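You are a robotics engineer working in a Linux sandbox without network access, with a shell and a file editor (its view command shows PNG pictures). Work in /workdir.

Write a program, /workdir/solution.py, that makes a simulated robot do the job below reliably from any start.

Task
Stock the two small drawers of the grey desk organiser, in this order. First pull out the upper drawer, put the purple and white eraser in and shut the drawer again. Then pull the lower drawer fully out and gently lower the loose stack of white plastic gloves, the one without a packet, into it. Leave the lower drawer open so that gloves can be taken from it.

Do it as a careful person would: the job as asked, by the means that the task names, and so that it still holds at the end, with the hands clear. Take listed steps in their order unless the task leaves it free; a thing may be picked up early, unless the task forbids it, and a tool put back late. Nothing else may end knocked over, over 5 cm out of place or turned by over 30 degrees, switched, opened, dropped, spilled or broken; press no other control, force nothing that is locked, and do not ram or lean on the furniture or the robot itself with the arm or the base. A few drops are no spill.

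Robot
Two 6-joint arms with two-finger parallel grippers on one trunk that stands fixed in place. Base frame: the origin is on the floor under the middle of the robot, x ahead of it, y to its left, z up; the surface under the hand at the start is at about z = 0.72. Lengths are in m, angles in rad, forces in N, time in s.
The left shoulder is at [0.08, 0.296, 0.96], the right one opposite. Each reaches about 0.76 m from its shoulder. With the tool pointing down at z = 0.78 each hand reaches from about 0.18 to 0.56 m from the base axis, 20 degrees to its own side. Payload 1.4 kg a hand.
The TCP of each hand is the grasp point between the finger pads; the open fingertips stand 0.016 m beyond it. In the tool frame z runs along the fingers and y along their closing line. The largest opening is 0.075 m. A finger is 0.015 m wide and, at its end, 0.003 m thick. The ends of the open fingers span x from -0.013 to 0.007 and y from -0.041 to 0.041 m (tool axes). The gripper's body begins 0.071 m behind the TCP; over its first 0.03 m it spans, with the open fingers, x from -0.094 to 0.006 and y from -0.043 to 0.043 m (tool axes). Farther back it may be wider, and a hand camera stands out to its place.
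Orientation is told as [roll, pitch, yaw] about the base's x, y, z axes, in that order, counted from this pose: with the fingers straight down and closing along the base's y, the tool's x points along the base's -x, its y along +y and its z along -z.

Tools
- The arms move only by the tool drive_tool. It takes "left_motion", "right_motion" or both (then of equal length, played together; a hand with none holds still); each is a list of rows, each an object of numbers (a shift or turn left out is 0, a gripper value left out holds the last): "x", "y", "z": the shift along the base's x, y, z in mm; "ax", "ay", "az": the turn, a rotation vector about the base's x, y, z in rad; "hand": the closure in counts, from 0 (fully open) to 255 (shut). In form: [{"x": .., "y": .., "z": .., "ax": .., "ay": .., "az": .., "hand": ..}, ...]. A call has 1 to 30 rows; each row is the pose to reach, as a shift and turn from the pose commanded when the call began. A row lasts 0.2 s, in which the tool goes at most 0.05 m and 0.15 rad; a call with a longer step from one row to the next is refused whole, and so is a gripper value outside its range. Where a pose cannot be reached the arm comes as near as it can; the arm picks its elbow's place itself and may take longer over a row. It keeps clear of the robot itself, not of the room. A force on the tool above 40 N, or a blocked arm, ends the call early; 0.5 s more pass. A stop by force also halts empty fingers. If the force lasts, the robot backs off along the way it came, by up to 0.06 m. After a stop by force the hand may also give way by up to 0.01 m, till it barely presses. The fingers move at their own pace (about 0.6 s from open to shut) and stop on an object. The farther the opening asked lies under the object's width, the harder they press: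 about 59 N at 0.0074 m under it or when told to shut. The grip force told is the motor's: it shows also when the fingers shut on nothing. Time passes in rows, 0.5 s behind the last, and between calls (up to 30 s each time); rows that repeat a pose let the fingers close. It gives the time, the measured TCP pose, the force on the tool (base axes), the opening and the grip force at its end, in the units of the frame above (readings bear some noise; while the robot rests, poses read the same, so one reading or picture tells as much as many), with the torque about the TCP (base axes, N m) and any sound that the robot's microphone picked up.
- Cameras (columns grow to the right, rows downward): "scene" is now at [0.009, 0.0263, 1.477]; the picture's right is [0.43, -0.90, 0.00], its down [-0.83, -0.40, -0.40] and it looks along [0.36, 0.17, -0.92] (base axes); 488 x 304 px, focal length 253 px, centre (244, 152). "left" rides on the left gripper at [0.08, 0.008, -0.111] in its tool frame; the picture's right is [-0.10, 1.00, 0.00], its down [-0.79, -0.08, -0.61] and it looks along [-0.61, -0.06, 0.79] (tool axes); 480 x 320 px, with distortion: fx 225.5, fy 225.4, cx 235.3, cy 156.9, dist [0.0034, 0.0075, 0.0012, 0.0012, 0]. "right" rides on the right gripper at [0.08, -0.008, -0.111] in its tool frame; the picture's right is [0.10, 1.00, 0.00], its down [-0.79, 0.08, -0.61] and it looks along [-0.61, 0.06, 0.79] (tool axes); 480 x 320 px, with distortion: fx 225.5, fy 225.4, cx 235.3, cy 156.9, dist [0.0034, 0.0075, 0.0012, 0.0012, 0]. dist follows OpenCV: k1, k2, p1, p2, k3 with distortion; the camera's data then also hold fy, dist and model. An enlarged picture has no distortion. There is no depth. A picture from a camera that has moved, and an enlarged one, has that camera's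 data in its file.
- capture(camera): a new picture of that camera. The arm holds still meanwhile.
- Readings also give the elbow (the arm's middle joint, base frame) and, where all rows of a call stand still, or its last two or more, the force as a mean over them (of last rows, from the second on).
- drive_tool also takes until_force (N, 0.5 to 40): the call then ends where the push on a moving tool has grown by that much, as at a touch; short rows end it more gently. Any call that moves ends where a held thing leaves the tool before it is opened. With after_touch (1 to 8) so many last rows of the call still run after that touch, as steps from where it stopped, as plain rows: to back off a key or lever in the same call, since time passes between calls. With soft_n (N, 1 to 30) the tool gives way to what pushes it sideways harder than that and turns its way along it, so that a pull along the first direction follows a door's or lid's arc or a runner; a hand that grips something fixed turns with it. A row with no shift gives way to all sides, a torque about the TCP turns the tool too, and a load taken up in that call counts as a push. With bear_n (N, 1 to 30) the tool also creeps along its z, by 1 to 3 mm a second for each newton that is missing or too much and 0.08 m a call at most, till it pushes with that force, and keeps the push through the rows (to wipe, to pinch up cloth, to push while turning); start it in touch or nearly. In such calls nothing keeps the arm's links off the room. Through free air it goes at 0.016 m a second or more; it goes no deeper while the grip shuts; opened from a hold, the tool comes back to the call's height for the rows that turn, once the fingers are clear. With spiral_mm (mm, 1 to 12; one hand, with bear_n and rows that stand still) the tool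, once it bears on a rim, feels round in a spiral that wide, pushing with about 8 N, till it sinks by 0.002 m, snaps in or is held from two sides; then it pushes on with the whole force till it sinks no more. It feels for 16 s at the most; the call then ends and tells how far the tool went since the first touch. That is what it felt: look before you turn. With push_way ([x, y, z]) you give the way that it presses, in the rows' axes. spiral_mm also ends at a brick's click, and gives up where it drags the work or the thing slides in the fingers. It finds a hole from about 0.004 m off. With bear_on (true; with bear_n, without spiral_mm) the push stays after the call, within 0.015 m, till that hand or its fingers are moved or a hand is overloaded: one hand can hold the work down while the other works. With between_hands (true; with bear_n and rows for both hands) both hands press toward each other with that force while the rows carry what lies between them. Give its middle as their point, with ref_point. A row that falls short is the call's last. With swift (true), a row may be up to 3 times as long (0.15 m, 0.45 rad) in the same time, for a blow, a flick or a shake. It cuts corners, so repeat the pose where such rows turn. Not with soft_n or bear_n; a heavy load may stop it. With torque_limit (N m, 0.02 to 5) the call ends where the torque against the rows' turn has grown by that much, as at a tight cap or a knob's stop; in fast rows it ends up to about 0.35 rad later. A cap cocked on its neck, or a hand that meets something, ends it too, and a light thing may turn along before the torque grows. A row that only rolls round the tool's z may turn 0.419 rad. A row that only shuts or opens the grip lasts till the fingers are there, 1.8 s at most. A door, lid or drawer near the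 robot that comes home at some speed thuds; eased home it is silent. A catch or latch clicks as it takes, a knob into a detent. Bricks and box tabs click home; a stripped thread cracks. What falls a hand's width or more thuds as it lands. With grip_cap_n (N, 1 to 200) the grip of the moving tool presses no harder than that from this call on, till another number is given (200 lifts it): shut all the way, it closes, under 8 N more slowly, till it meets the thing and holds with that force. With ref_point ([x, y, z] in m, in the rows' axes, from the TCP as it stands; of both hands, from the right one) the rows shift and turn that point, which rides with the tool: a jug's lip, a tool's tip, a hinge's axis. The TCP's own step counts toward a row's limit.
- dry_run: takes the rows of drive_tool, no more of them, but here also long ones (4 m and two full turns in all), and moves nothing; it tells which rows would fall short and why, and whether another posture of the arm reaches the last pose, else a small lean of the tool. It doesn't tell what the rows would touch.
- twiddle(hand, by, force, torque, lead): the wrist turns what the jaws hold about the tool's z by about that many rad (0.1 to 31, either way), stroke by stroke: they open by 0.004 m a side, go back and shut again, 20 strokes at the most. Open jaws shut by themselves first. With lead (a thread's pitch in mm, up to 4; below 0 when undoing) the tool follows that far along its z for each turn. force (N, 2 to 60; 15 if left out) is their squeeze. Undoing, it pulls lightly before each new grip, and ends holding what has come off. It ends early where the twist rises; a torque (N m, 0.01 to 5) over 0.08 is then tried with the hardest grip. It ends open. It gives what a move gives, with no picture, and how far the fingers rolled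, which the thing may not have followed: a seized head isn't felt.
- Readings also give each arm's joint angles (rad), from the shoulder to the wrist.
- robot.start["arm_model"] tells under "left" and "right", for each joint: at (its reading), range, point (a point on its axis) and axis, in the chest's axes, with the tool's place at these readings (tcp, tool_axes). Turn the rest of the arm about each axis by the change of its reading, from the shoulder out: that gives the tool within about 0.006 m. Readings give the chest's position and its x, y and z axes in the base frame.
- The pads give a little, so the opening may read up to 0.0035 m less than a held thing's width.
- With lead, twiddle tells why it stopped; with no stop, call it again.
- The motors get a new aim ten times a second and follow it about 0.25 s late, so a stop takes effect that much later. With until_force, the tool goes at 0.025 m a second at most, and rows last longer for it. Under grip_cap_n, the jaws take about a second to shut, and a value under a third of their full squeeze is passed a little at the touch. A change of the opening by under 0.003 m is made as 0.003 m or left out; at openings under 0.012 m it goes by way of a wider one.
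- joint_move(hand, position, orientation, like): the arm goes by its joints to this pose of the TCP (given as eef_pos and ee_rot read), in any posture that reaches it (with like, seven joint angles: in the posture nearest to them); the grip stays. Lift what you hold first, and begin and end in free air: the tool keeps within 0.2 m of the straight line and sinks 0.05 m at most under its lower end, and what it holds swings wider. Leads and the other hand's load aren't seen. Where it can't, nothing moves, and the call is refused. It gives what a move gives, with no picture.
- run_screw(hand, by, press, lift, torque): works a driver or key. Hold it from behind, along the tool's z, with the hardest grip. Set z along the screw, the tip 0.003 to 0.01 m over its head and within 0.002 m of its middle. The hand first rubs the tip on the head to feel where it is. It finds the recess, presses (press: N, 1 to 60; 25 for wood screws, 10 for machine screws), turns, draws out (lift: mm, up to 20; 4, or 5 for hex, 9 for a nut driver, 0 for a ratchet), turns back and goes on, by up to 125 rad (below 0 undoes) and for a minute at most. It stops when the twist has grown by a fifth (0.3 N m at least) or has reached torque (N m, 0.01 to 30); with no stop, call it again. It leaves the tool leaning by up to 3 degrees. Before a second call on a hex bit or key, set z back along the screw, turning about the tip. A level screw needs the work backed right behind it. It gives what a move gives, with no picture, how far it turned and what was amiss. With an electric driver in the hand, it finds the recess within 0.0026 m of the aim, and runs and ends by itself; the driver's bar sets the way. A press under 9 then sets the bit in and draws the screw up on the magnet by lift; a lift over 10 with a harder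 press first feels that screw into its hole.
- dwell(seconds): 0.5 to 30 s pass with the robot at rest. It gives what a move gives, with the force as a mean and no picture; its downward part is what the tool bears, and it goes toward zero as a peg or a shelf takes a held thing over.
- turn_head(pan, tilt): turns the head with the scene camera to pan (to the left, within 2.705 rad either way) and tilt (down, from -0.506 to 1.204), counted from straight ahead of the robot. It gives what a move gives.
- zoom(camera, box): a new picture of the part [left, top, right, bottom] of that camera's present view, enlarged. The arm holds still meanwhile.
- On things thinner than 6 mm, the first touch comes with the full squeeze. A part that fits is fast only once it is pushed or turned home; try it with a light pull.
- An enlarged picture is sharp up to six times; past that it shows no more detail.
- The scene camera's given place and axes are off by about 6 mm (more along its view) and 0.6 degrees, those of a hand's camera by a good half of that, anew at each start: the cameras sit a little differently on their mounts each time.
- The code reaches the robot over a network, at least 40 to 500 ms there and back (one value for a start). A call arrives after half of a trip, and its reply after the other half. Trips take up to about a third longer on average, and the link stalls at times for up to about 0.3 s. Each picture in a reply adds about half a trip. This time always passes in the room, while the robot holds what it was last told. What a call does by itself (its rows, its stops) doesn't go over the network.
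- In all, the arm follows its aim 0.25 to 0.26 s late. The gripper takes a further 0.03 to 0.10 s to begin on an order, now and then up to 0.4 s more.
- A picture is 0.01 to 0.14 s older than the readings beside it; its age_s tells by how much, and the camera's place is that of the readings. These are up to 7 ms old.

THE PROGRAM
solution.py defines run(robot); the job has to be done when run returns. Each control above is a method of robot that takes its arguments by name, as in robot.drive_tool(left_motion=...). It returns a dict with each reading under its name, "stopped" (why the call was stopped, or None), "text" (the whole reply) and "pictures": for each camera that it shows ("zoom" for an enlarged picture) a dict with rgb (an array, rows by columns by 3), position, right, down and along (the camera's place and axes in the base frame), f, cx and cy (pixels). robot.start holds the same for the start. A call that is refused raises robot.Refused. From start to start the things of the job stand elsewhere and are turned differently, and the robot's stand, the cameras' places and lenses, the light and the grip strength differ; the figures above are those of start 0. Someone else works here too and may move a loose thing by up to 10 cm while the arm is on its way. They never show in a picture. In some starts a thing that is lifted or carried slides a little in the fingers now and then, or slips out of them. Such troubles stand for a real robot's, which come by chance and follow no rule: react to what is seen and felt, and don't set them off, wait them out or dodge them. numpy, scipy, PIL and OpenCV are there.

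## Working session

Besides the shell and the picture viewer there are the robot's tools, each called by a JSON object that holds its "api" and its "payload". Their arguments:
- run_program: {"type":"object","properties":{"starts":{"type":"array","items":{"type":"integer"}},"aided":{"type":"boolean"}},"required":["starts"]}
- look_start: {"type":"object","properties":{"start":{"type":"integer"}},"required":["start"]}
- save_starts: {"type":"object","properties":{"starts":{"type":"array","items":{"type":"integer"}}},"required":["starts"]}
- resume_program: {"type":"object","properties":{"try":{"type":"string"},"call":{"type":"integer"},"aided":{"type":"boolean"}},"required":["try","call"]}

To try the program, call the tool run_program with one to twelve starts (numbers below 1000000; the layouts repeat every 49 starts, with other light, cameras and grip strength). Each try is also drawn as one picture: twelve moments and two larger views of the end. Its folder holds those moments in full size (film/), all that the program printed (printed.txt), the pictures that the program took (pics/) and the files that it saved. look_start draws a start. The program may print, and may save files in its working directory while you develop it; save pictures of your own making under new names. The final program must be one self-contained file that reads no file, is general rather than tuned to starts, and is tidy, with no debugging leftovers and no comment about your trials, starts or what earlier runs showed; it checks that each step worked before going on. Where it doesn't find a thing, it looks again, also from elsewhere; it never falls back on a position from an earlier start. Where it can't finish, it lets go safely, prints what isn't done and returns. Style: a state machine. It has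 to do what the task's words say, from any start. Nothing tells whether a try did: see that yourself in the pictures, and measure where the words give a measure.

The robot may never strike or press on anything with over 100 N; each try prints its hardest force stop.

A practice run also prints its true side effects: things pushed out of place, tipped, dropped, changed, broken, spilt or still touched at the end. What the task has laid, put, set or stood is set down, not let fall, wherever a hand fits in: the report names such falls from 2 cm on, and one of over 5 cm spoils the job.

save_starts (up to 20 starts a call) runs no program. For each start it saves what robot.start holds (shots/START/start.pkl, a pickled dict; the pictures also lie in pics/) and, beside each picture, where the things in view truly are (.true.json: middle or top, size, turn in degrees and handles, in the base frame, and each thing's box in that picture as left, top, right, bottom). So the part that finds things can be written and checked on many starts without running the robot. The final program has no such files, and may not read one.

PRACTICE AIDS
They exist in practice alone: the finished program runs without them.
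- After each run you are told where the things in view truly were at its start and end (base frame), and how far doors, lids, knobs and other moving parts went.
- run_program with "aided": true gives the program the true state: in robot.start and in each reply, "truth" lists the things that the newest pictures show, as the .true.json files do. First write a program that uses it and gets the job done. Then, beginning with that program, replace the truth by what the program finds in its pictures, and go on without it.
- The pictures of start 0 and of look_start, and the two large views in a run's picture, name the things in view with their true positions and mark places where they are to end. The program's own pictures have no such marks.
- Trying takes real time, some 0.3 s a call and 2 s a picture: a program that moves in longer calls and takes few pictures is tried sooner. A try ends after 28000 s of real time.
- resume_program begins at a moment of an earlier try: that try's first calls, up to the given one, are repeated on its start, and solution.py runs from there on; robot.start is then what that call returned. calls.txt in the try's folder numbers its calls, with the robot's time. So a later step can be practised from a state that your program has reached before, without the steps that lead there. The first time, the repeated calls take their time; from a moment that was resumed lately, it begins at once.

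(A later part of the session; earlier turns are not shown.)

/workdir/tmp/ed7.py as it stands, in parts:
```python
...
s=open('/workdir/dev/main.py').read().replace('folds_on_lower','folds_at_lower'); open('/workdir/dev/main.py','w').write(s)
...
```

{"api": "run_program", "payload": {"starts": [337,338,339,340,341,342,20113,31877,45902,58361,67240,79518]}}

```text
start 337: the program ran to its end; ended at 214 s after 88 calls; force stops 0; side effects: none; picture: runs/038_start337/film.png
truly, at the start (base frame, m): upper organiser drawer middle [0.745, 0.238, 0.789], slid to 0.0 (shut 0.0, open 0.145); eraser middle [0.542, 0.474, 0.726], turned 151.0 degrees; lower organiser drawer middle [0.745, 0.238, 0.739], slid to 0.0 (shut 0.0, open 0.145); loose stack of plastic gloves middle [0.503, 0.029, 0.723], its own corners [[0.436, -0.028, 0.722], [0.569, -0.03, 0.723], [0.559, 0.109, 0.723], [0.428, 0.089, 0.722]], 100% lying open; pen middle [0.688, -0.365, 0.725], turned -84.0 degrees; pen middle [0.718, -0.36, 0.725], turned -94.0 degrees; marker pen middle [0.753, -0.37, 0.729], turned -87.0 degrees; glue stick middle [0.8, -0.322, 0.768], turned -70.0 degrees
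truly, at the end (base frame, m): upper organiser drawer middle [0.743, 0.24, 0.789], slid to 0.0 (shut 0.0, open 0.145); eraser middle [0.718, 0.238, 0.786], turned 179.0 degrees; lower organiser drawer middle [0.598, 0.243, 0.739], slid to 0.145 (shut 0.0, open 0.145); loose stack of plastic gloves middle [0.594, 0.242, 0.74], its own corners [[0.536, 0.2, 0.731], [0.656, 0.197, 0.735], [0.633, 0.248, 0.731], [0.533, 0.288, 0.732]], 82% lying open; lower drawer top [0.599, 0.243, 0.728], turned -91.0 degrees
truly, parts that move: upper organiser drawer slides from 0 (shut) to 145 (open) mm: 0 at the start, 0 to 142.4 on the way, 0 at the end; lower organiser drawer slides from 0 (shut) to 145 (open) mm: 0 at the start, 0 to 145 on the way, 145 at the end
Done: the eraser is in the shut upper drawer and the gloves are in the open lower one.

start 338: the program ran to its end; ended at 209 s after 91 calls; force stops 0; side effects: none; picture: runs/038_start338/film.png
truly, at the start (base frame, m): upper organiser drawer middle [0.695, 0.188, 0.789], slid to 0.0 (shut 0.0, open 0.145); eraser middle [0.445, 0.306, 0.726], turned 94.0 degrees; upper drawer top [0.696, 0.188, 0.778], turned -90.0 degrees; lower organiser drawer middle [0.695, 0.188, 0.739], slid to 0.0 (shut 0.0, open 0.145); loose stack of plastic gloves middle [0.453, -0.021, 0.723], its own corners [[0.386, -0.078, 0.722], [0.519, -0.08, 0.723], [0.509, 0.059, 0.723], [0.378, 0.039, 0.722]], 100% lying open; pen middle [0.638, -0.415, 0.725], turned -84.0 degrees; pen middle [0.668, -0.41, 0.725], turned -94.0 degrees; marker pen middle [0.703, -0.42, 0.729], turned -87.0 degrees; glue stick middle [0.75, -0.372, 0.768], turned -70.0 degrees; antiseptic tube middle [0.8, -0.455, 0.776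], turned -120.0 degrees
truly, at the end (base frame, m): upper organiser drawer middle [0.699, 0.189, 0.789], slid to 0.0 (shut 0.0, open 0.145); eraser middle [0.676, 0.188, 0.786], turned 178.0 degrees; lower organiser drawer middle [0.554, 0.193, 0.739], slid to 0.145 (shut 0.0, open 0.145); loose stack of plastic gloves middle [0.543, 0.19, 0.74], its own corners [[0.484, 0.154, 0.733], [0.576, 0.148, 0.732], [0.588, 0.237, 0.731], [0.481, 0.239, 0.734]], 79% lying open; lower drawer top [0.555, 0.193, 0.728], turned -92.0 degrees
truly, parts that move: upper organiser drawer slides from 0 (shut) to 145 (open) mm: 0 at the start, 0 to 140.1 on the way, 0 at the end; lower organiser drawer slides from 0 (shut) to 145 (open) mm: 0 at the start, 0 to 145 on the way, 145 at the end
Done: the eraser is in the shut upper drawer and the gloves are in the open lower one.

start 339: the program ran to its end; ended at 216 s after 92 calls; force stops 0; side effects: none; picture: runs/038_start339/film.png
truly, at the start (base frame, m): upper organiser drawer middle [0.745, 0.238, 0.789], slid to 0.0 (shut 0.0, open 0.145); eraser middle [0.494, 0.301, 0.726], turned -75.0 degrees; lower organiser drawer middle [0.745, 0.238, 0.739], slid to 0.0 (shut 0.0, open 0.145); loose stack of plastic gloves middle [0.503, 0.029, 0.723], its own corners [[0.436, -0.028, 0.722], [0.569, -0.03, 0.723], [0.559, 0.109, 0.723], [0.428, 0.089, 0.722]], 100% lying open; pen middle [0.688, -0.365, 0.725], turned -84.0 degrees; pen middle [0.718, -0.36, 0.725], turned -94.0 degrees; marker pen middle [0.753, -0.37, 0.729], turned -87.0 degrees; glue stick middle [0.8, -0.322, 0.768], turned -70.0 degrees
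truly, at the end (base frame, m): upper organiser drawer middle [0.743, 0.24, 0.789], slid to 0.0 (shut 0.0, open 0.145); eraser middle [0.717, 0.241, 0.786], turned 179.0 degrees; lower organiser drawer middle [0.598, 0.242, 0.739], slid to 0.145 (shut 0.0, open 0.145); loose stack of plastic gloves middle [0.586, 0.242, 0.741], its own corners [[0.54, 0.199, 0.731], [0.634, 0.197, 0.746], [0.633, 0.286, 0.733], [0.522, 0.288, 0.731]], 79% lying open; lower drawer top [0.599, 0.242, 0.728], turned -91.0 degrees
truly, parts that move: upper organiser drawer slides from 0 (shut) to 145 (open) mm: 0 at the start, 0 to 141.5 on the way, 0 at the end; lower organiser drawer slides from 0 (shut) to 145 (open) mm: 0 at the start, 0 to 145 on the way, 145 at the end
Done: the eraser is in the shut upper drawer and the gloves are in the open lower one.

start 340: the program ran to its end; ended at 212 s after 90 calls; force stops 0; side effects: none; picture: runs/038_start340/film.png
truly, at the start (base frame, m): upper organiser drawer middle [0.695, 0.238, 0.789], slid to 0.0 (shut 0.0, open 0.145); eraser middle [0.466, 0.375, 0.726], turned -122.0 degrees; lower organiser drawer middle [0.695, 0.238, 0.739], slid to 0.0 (shut 0.0, open 0.145); loose stack of plastic gloves middle [0.453, 0.029, 0.723], its own corners [[0.386, -0.028, 0.722], [0.519, -0.03, 0.723], [0.509, 0.109, 0.723], [0.378, 0.089, 0.722]], 100% lying open; pen middle [0.638, -0.365, 0.725], turned -84.0 degrees; pen middle [0.668, -0.36, 0.725], turned -94.0 degrees; marker pen middle [0.703, -0.37, 0.729], turned -87.0 degrees; glue stick middle [0.75, -0.322, 0.768], turned -70.0 degrees; antiseptic tube middle [0.8, -0.405, 0.776], turned -120.0 degrees
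truly, at the end (base frame, m): upper organiser drawer middle [0.696, 0.24, 0.789], slid to 0.0 (shut 0.0, open 0.145); eraser middle [0.669, 0.239, 0.786], turned 178.0 degrees; lower organiser drawer middle [0.551, 0.244, 0.739], slid to 0.145 (shut 0.0, open 0.145); loose stack of plastic gloves middle [0.541, 0.244, 0.74], its own corners [[0.48, 0.201, 0.731], [0.599, 0.198, 0.735], [0.586, 0.286, 0.731], [0.481, 0.29, 0.731]], 82% lying open; lower drawer top [0.552, 0.244, 0.728], turned -92.0 degrees
truly, parts that move: upper organiser drawer slides from 0 (shut) to 145 (open) mm: 0 at the start, 0 to 140.7 on the way, 0 at the end; lower organiser drawer slides from 0 (shut) to 145 (open) mm: 0 at the start, 0 to 145 on the way, 145 at the end
Done: the eraser is in the shut upper drawer and the gloves are in the open lower one.

start 341: the program ran to its end; ended at 205 s after 89 calls; force stops 0; side effects: none; picture: runs/038_start341/film.png
truly, at the start (base frame, m): upper organiser drawer middle [0.695, 0.188, 0.789], slid to 0.0 (shut 0.0, open 0.145); eraser middle [0.487, 0.376, 0.726], turned -23.0 degrees; upper drawer top [0.696, 0.188, 0.778], turned -90.0 degrees; lower organiser drawer middle [0.695, 0.188, 0.739], slid to 0.0 (shut 0.0, open 0.145); loose stack of plastic gloves middle [0.453, -0.021, 0.723], its own corners [[0.386, -0.078, 0.722], [0.519, -0.08, 0.723], [0.509, 0.059, 0.723], [0.378, 0.039, 0.722]], 100% lying open; pen middle [0.638, -0.415, 0.725], turned -84.0 degrees; pen middle [0.668, -0.41, 0.725], turned -94.0 degrees; marker pen middle [0.703, -0.42, 0.729], turned -87.0 degrees; glue stick middle [0.75, -0.372, 0.768], turned -70.0 degrees
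truly, at the end (base frame, m): upper organiser drawer middle [0.697, 0.191, 0.789], slid to 0.0 (shut 0.0, open 0.145); eraser middle [0.672, 0.19, 0.786], turned -2.0 degrees; lower organiser drawer middle [0.552, 0.196, 0.739], slid to 0.145 (shut 0.0, open 0.145); loose stack of plastic gloves middle [0.54, 0.197, 0.741], its own corners [[0.49, 0.154, 0.737], [0.588, 0.151, 0.731], [0.582, 0.24, 0.731], [0.489, 0.243, 0.753]], 79% lying open; lower drawer top [0.553, 0.196, 0.728], turned -92.0 degrees; packet of large gloves middle [0.561, 0.592, 0.723], its own corners [[0.447, 0.5, 0.721], [0.563, 0.505, 0.72], [0.563, 0.68, 0.72], [0.449, 0.684, 0.726]], 75% lying open
truly, parts that move: upper organiser drawer slides from 0 (shut) to 145 (open) mm: 0 at the start, 0 to 141.4 on the way, 0 at the end; lower organiser drawer slides from 0 (shut) to 145 (open) mm: 0 at the start, 0 to 145 on the way, 145 at the end
Done: the eraser is in the shut upper drawer and the gloves are in the open lower one.

start 342: the program ran to its end; ended at 228 s after 90 calls; force stops 0; side effects: none; picture: runs/038_start342/film.png
truly, at the start (base frame, m): upper organiser drawer middle [0.695, 0.238, 0.789], slid to 0.0 (shut 0.0, open 0.145); eraser middle [0.489, 0.376, 0.726], turned 24.0 degrees; lower organiser drawer middle [0.695, 0.238, 0.739], slid to 0.0 (shut 0.0, open 0.145); loose stack of plastic gloves middle [0.453, 0.029, 0.723], its own corners [[0.386, -0.028, 0.722], [0.519, -0.03, 0.723], [0.509, 0.109, 0.723], [0.378, 0.089, 0.722]], 100% lying open; lower drawer top [0.696, 0.238, 0.728], turned -90.0 degrees; pen middle [0.638, -0.365, 0.725], turned -84.0 degrees; pen middle [0.668, -0.36, 0.725], turned -94.0 degrees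; marker pen middle [0.703, -0.37, 0.729], turned -87.0 degrees; glue stick middle [0.75, -0.322, 0.768], turned -70.0 degrees; antiseptic tube middle [0.8, -0.405, 0.776], turned -120.0 degrees
truly, at the end (base frame, m): upper organiser drawer middle [0.697, 0.242, 0.789], slid to 0.0 (shut 0.0, open 0.145); eraser middle [0.673, 0.24, 0.786], turned -2.0 degrees; lower organiser drawer middle [0.552, 0.249, 0.739], slid to 0.145 (shut 0.0, open 0.145); loose stack of plastic gloves middle [0.544, 0.249, 0.741], its own corners [[0.499, 0.207, 0.731], [0.594, 0.202, 0.731], [0.592, 0.27, 0.731], [0.483, 0.296, 0.731]], 79% lying open; lower drawer top [0.553, 0.249, 0.728], turned -93.0 degrees; packet of large gloves middle [0.561, 0.642, 0.723], its own corners [[0.447, 0.55, 0.721], [0.563, 0.555, 0.72], [0.563, 0.73, 0.72], [0.449, 0.734, 0.726]], 75% lying open
truly, parts that move: upper organiser drawer slides from 0 (shut) to 145 (open) mm: 0 at the start, 0 to 140.6 on the way, 0 at the end; lower organiser drawer slides from 0 (shut) to 145 (open) mm: 0 at the start, 0 to 145 on the way, 145 at the end
Done: the eraser is in the shut upper drawer and the gloves are in the open lower one.

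start 20113: the program ran to its end; ended at 245 s after 103 calls; force stops 0; side effects: none; picture: runs/038_start20113/film.png
truly, at the start (base frame, m): upper organiser drawer middle [0.645, 0.138, 0.789], slid to 0.0 (shut 0.0, open 0.145); eraser middle [0.41, 0.386, 0.726], turned 113.0 degrees; lower organiser drawer middle [0.645, 0.138, 0.739], slid to 0.0 (shut 0.0, open 0.145); loose stack of plastic gloves middle [0.403, -0.071, 0.723], its own corners [[0.336, -0.128, 0.722], [0.468, -0.131, 0.723], [0.459, 0.009, 0.723], [0.328, -0.011, 0.722]], 100% lying open
truly, at the end (base frame, m): upper organiser drawer middle [0.646, 0.14, 0.789], slid to 0.0 (shut 0.0, open 0.145); eraser middle [0.625, 0.143, 0.786], turned 179.0 degrees; lower organiser drawer middle [0.501, 0.145, 0.739], slid to 0.145 (shut 0.0, open 0.145); loose stack of plastic gloves middle [0.492, 0.14, 0.743], its own corners [[0.44, 0.102, 0.731], [0.527, 0.1, 0.731], [0.529, 0.189, 0.732], [0.433, 0.191, 0.731]], 77% lying open; lower drawer top [0.502, 0.145, 0.728], turned -92.0 degrees; packet of large gloves middle [0.511, 0.542, 0.723], its own corners [[0.398, 0.449, 0.721], [0.513, 0.455, 0.72], [0.513, 0.63, 0.72], [0.399, 0.634, 0.726]], 75% lying open
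truly, parts that move: upper organiser drawer slides from 0 (shut) to 145 (open) mm: 0 at the start, 0 to 142.3 on the way, 0 at the end; lower organiser drawer slides from 0 (shut) to 145 (open) mm: 0 at the start, 0 to 145 on the way, 145 at the end
Trouble while picking up the eraser: the eraser is no longer where it was.
Done: the eraser is in the shut upper drawer and the gloves are in the open lower one.

start 31877: the program ran to its end; ended at 212 s after 88 calls; force stops 0; side effects: none; picture: runs/038_start31877/film.png
truly, at the start (base frame, m): upper organiser drawer middle [0.645, 0.188, 0.789], slid to 0.0 (shut 0.0, open 0.145); eraser middle [0.276, 0.482, 0.726], turned 38.0 degrees; lower organiser drawer middle [0.645, 0.188, 0.739], slid to 0.0 (shut 0.0, open 0.145); loose stack of plastic gloves middle [0.403, -0.021, 0.723], its own corners [[0.336, -0.078, 0.722], [0.469, -0.08, 0.723], [0.459, 0.059, 0.723], [0.328, 0.039, 0.722]], 100% lying open; pen middle [0.588, -0.415, 0.725], turned -84.0 degrees; pen middle [0.618, -0.41, 0.725], turned -94.0 degrees; marker pen middle [0.653, -0.42, 0.729], turned -87.0 degrees; glue stick middle [0.7, -0.372, 0.768], turned -70.0 degrees; antiseptic tube middle [0.75, -0.455, 0.776], turned -120.0 degrees; packet of large gloves middle [0.511, 0.592, 0.723], its own corners [[0.397, 0.5, 0.721], [0.513, 0.505, 0.72], [0.513, 0.68, 0.72], [0.399, 0.684, 0.726]], 75% lying open; lid middle [0.81, -0.445, 0.81], turned -130.0 degrees
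truly, at the end (base frame, m): upper organiser drawer middle [0.647, 0.188, 0.789], slid to 0.0001 (shut 0.0, open 0.145); eraser middle [0.627, 0.189, 0.786], turned -2.0 degrees; lower organiser drawer middle [0.502, 0.192, 0.739], slid to 0.145 (shut 0.0, open 0.145); loose stack of plastic gloves middle [0.488, 0.191, 0.741], its own corners [[0.441, 0.148, 0.731], [0.542, 0.146, 0.731], [0.511, 0.23, 0.731], [0.422, 0.238, 0.731]], 78% lying open; lower drawer top [0.503, 0.192, 0.728], turned -91.0 degrees; packet of large gloves middle [0.511, 0.592, 0.723], its own corners [[0.397, 0.5, 0.721], [0.513, 0.505, 0.72], [0.513, 0.68, 0.72], [0.399, 0.684, 0.726]], 75% lying open
truly, parts that move: upper organiser drawer slides from 0 (shut) to 145 (open) mm: 0 at the start, 0 to 141.7 on the way, 0.1 at the end; lower organiser drawer slides from 0 (shut) to 145 (open) mm: 0 at the start, 0 to 145 on the way, 145 at the end
Done: the eraser is in the shut upper drawer and the gloves are in the open lower one.

start 45902: the program ran to its end; ended at 216 s after 94 calls; force stops 0; side effects: none; picture: runs/038_start45902/film.png
truly, at the start (base frame, m): upper organiser drawer middle [0.695, 0.238, 0.789], slid to 0.0 (shut 0.0, open 0.145); eraser middle [0.491, 0.384, 0.726], turned 116.0 degrees; lower organiser drawer middle [0.695, 0.238, 0.739], slid to 0.0 (shut 0.0, open 0.145); loose stack of plastic gloves middle [0.453, 0.029, 0.723], its own corners [[0.386, -0.028, 0.722], [0.519, -0.03, 0.723], [0.509, 0.109, 0.723], [0.378, 0.089, 0.722]], 100% lying open; lower drawer top [0.696, 0.238, 0.728], turned -90.0 degrees; pen middle [0.638, -0.365, 0.725], turned -84.0 degrees; pen middle [0.668, -0.36, 0.725], turned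 -94.0 degrees; marker pen middle [0.703, -0.37, 0.729], turned -87.0 degrees; glue stick middle [0.75, -0.322, 0.768], turned -70.0 degrees; antiseptic tube middle [0.8, -0.405, 0.776], turned -120.0 degrees
truly, at the end (base frame, m): upper organiser drawer middle [0.695, 0.241, 0.789], slid to 0.0 (shut 0.0, open 0.145); eraser middle [0.669, 0.241, 0.786], turned 178.0 degrees; lower organiser drawer middle [0.55, 0.246, 0.739], slid to 0.145 (shut 0.0, open 0.145); loose stack of plastic gloves middle [0.54, 0.244, 0.742], its own corners [[0.477, 0.204, 0.731], [0.599, 0.2, 0.732], [0.591, 0.256, 0.731], [0.494, 0.292, 0.761]], 79% lying open; lower drawer top [0.551, 0.246, 0.728], turned -92.0 degrees; packet of large gloves middle [0.561, 0.642, 0.723], its own corners [[0.447, 0.55, 0.721], [0.563, 0.555, 0.72], [0.563, 0.73, 0.72], [0.449, 0.734, 0.726]], 75% lying open
truly, parts that move: upper organiser drawer slides from 0 (shut) to 145 (open) mm: 0 at the start, 0 to 140.4 on the way, 0 at the end; lower organiser drawer slides from 0 (shut) to 145 (open) mm: 0 at the start, 0 to 145 on the way, 145 at the end
Done: the eraser is in the shut upper drawer and the gloves are in the open lower one.

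start 58361: the program ran to its end; ended at 232 s after 90 calls; force stops 0; side effects: none; picture: runs/038_start58361/film.png
truly, at the start (base frame, m): upper organiser drawer middle [0.695, 0.188, 0.789], slid to 0.0 (shut 0.0, open 0.145); eraser middle [0.454, 0.311, 0.726], turned 24.0 degrees; lower organiser drawer middle [0.695, 0.188, 0.739], slid to 0.0 (shut 0.0, open 0.145); loose stack of plastic gloves middle [0.453, -0.021, 0.723], its own corners [[0.386, -0.078, 0.722], [0.518, -0.081, 0.723], [0.509, 0.059, 0.723], [0.378, 0.039, 0.722]], 100% lying open
truly, at the end (base frame, m): upper organiser drawer middle [0.695, 0.19, 0.789], slid to 0.0 (shut 0.0, open 0.145); eraser middle [0.671, 0.189, 0.786], turned -2.0 degrees; lower organiser drawer middle [0.55, 0.193, 0.739], slid to 0.145 (shut 0.0, open 0.145); loose stack of plastic gloves middle [0.541, 0.194, 0.743], its own corners [[0.493, 0.215, 0.731], [0.593, 0.148, 0.731], [0.589, 0.23, 0.731], [0.478, 0.239, 0.731]], 76% lying open; lower drawer top [0.551, 0.193, 0.728], turned -91.0 degrees
truly, parts that move: upper organiser drawer slides from 0 (shut) to 145 (open) mm: 0 at the start, 0 to 140.2 on the way, 0 at the end; lower organiser drawer slides from 0 (shut) to 145 (open) mm: 0 at the start, 0 to 145 on the way, 145 at the end
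Done: the eraser is in the shut upper drawer and the gloves are in the open lower one.

start 67240: the program ran to its end; ended at 210 s after 91 calls; force stops 0; side effects: none; picture: runs/038_start67240/film.png
truly, at the start (base frame, m): upper organiser drawer middle [0.645, 0.188, 0.789], slid to 0.0 (shut 0.0, open 0.145); eraser middle [0.286, 0.239, 0.726], turned -123.0 degrees; lower organiser drawer middle [0.645, 0.188, 0.739], slid to 0.0 (shut 0.0, open 0.145); loose stack of plastic gloves middle [0.403, -0.021, 0.723], its own corners [[0.336, -0.078, 0.722], [0.469, -0.08, 0.723], [0.459, 0.059, 0.723], [0.328, 0.039, 0.722]], 100% lying open
truly, at the end (base frame, m): upper organiser drawer middle [0.647, 0.188, 0.789], slid to 0.0 (shut 0.0, open 0.145); eraser middle [0.625, 0.189, 0.786], turned 180.0 degrees; lower organiser drawer middle [0.502, 0.192, 0.739], slid to 0.145 (shut 0.0, open 0.145); loose stack of plastic gloves middle [0.492, 0.191, 0.74], its own corners [[0.432, 0.167, 0.731], [0.548, 0.146, 0.744], [0.53, 0.236, 0.731], [0.426, 0.235, 0.731]], 77% lying open; lower drawer top [0.503, 0.192, 0.728], turned -91.0 degrees; packet of large gloves middle [0.511, 0.592, 0.723], its own corners [[0.397, 0.5, 0.721], [0.513, 0.505, 0.72], [0.513, 0.68, 0.72], [0.399, 0.684, 0.726]], 75% lying open
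truly, parts that move: upper organiser drawer slides from 0 (shut) to 145 (open) mm: 0 at the start, 0 to 141.1 on the way, 0 at the end; lower organiser drawer slides from 0 (shut) to 145 (open) mm: 0 at the start, 0 to 145 on the way, 145 at the end
Done: the eraser is in the shut upper drawer and the gloves are in the open lower one.

start 79518: the program ran to its end; ended at 200 s after 89 calls; force stops 0; side effects: none; picture: runs/038_start79518/film.png
truly, at the start (base frame, m): upper organiser drawer middle [0.745, 0.138, 0.789], slid to 0.0 (shut 0.0, open 0.145); eraser middle [0.565, 0.383, 0.726], turned 2.0 degrees; lower organiser drawer middle [0.745, 0.138, 0.739], slid to 0.0 (shut 0.0, open 0.145); loose stack of plastic gloves middle [0.503, -0.071, 0.723], its own corners [[0.436, -0.128, 0.722], [0.568, -0.131, 0.723], [0.559, 0.009, 0.723], [0.428, -0.011, 0.722]], 100% lying open
truly, at the end (base frame, m): upper organiser drawer middle [0.747, 0.139, 0.789], slid to 0.0 (shut 0.0, open 0.145); eraser middle [0.711, 0.139, 0.786], turned -2.0 degrees; upper drawer top [0.747, 0.139, 0.778], turned -91.0 degrees; lower organiser drawer middle [0.602, 0.142, 0.739], slid to 0.1443 (shut 0.0, open 0.145); loose stack of plastic gloves middle [0.591, 0.144, 0.742], its own corners [[0.535, 0.177, 0.731], [0.625, 0.097, 0.731], [0.639, 0.186, 0.733], [0.53, 0.188, 0.731]], 74% lying open; lower drawer top [0.603, 0.142, 0.728], turned -91.0 degrees
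truly, parts that move: upper organiser drawer slides from 0 (shut) to 145 (open) mm: 0 at the start, 0 to 139.4 on the way, 0 at the end; lower organiser drawer slides from 0 (shut) to 145 (open) mm: 0 at the start, 0 to 145 on the way, 144.3 at the end
Done: the eraser is in the shut upper drawer and the gloves are in the open lower one.
```

```bash
cd /workdir; ls runs/038_start337/film; grep -il -E "thud|heard" runs/038_start*/calls.txt; sed -n 50,60p runs/038_start337/calls.txt | cut -c1-200; python3 - <<'EOF'
import glob,cv2,numpy as np
T=[]
for d in sorted(glob.glob('runs/038_start*'),key=lambda s:int(s.split('start')[1])):
    p=sorted(glob.glob(d+'/pics/*_zoom.png'))[-1]; im=cv2.imread(p); im=cv2.resize(im,(350,int(350*im.shape[0]/im.shape[1]))); im=cv2.resize(im,(350,330))
    cv2.putText(im,d.split('start')[1],(4,18),0,0.6,(0,255,255),1); T.append(im)
cv2.imwrite('tmp/final_ends.png',np.vstack([np.hstack(T[i:i+4]) for i in (0,4,8)]))
EOF
cmp solution.py final_candidate_2.py && cmp solution.py runs/038_start337/solution.py && echo same
```

```text
00_0s.png
01_8s.png
02_31s.png
03_47s.png
04_69s.png
05_81s.png
06_103s.png
07_121s.png
08_146s.png
09_167s.png
10_201s.png
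11_214s.png
50 121.5 s drive_tool
51 123.4 s drive_tool
52 123.6 s zoom
53 126.1 s drive_tool
54 129.8 s drive_tool
55 130.1 s zoom
56 132.6 s drive_tool
57 132.9 s zoom
58 136.5 s drive_tool
59 138.4 s drive_tool
60 140.7 s drive_tool
same
```

View /workdir/runs/038_start20113/film.png

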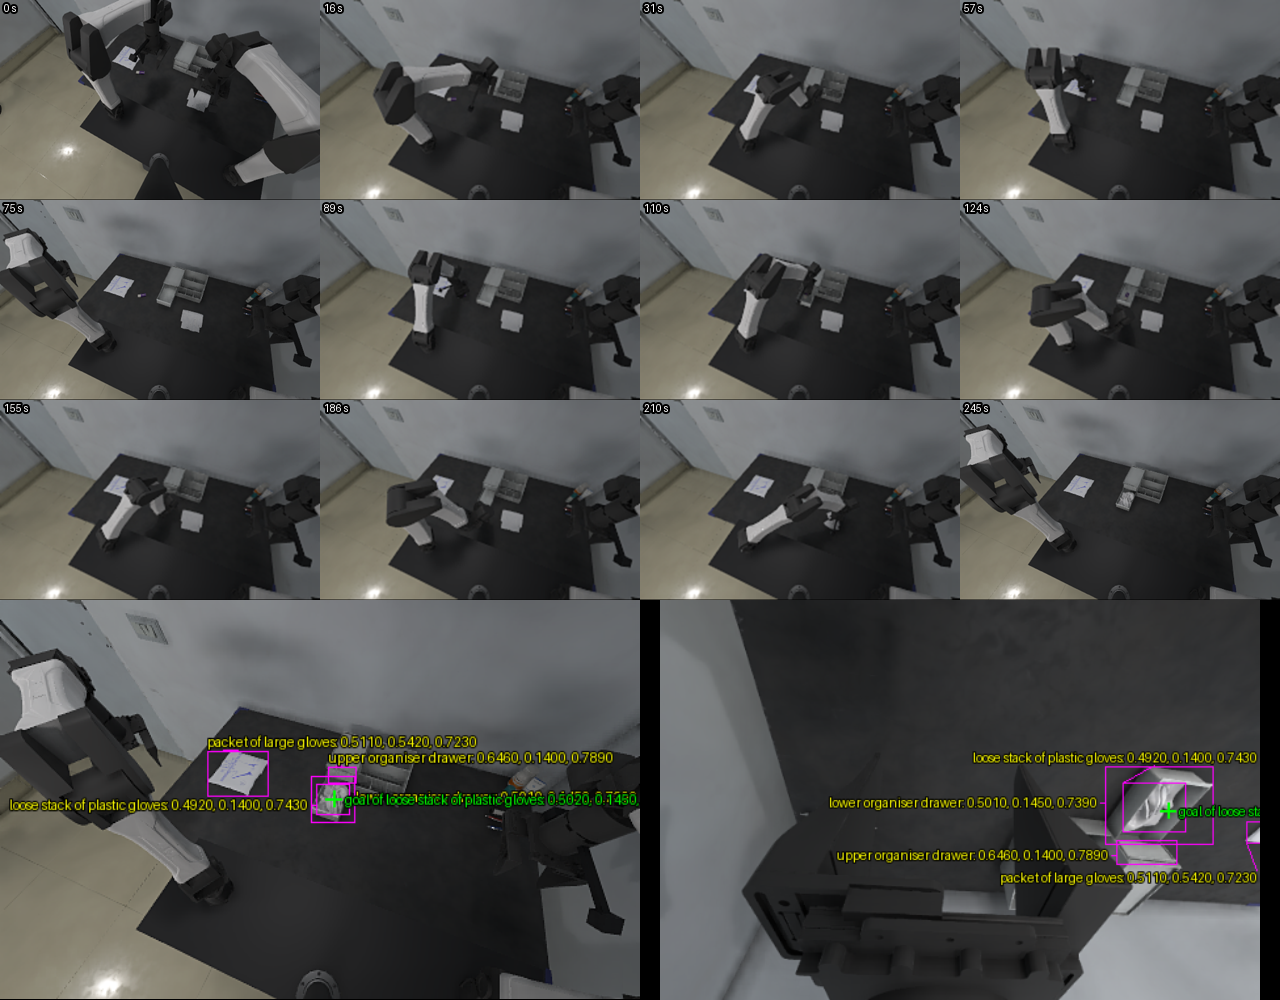

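View /workdir/tmp/final_ends.png

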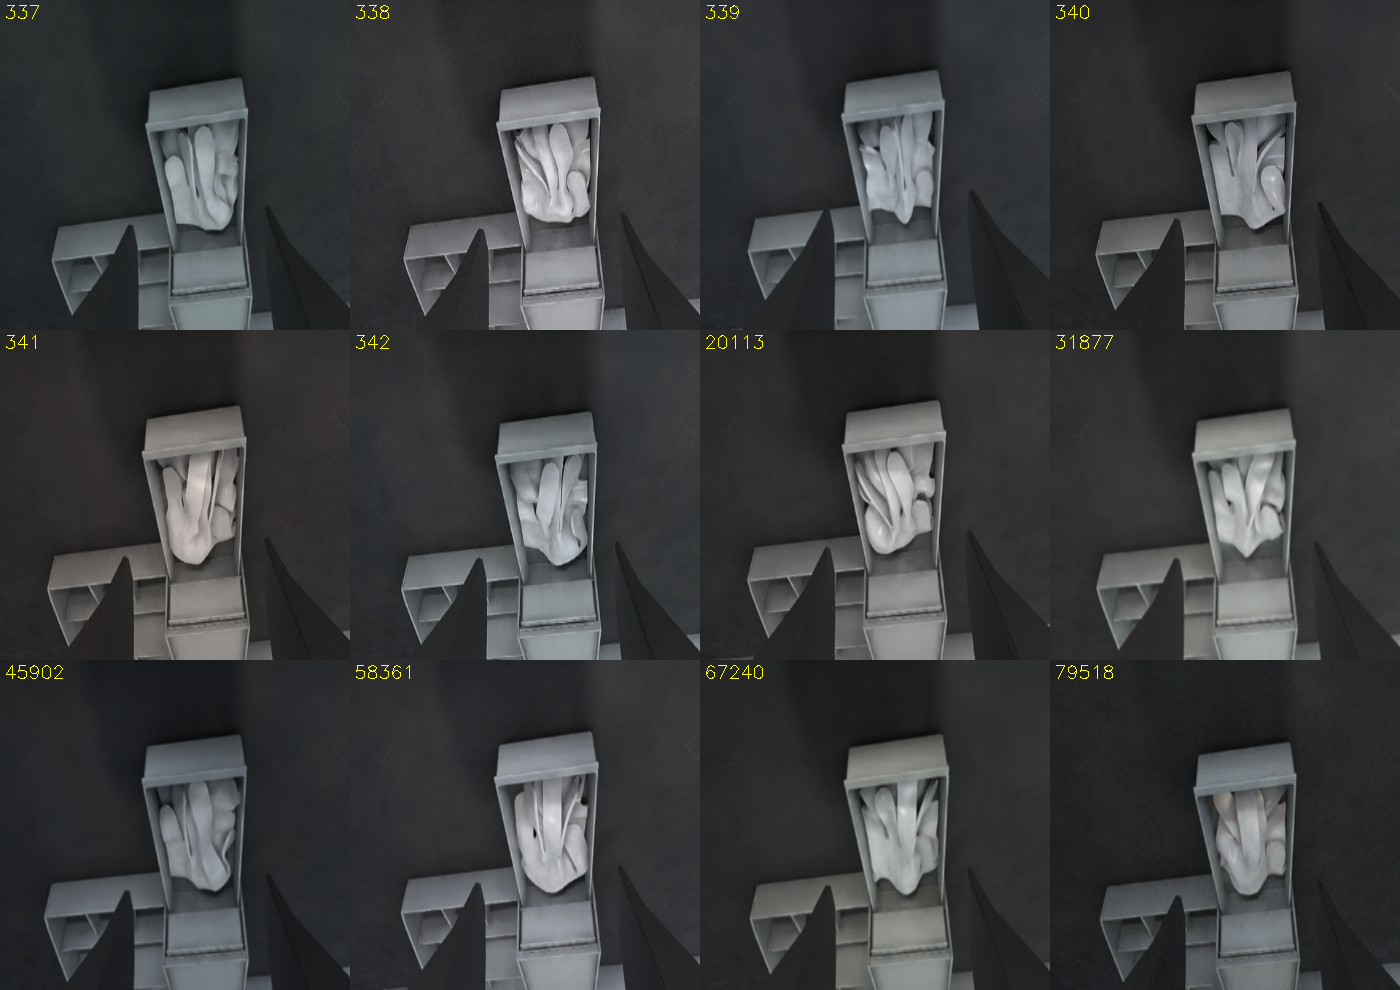

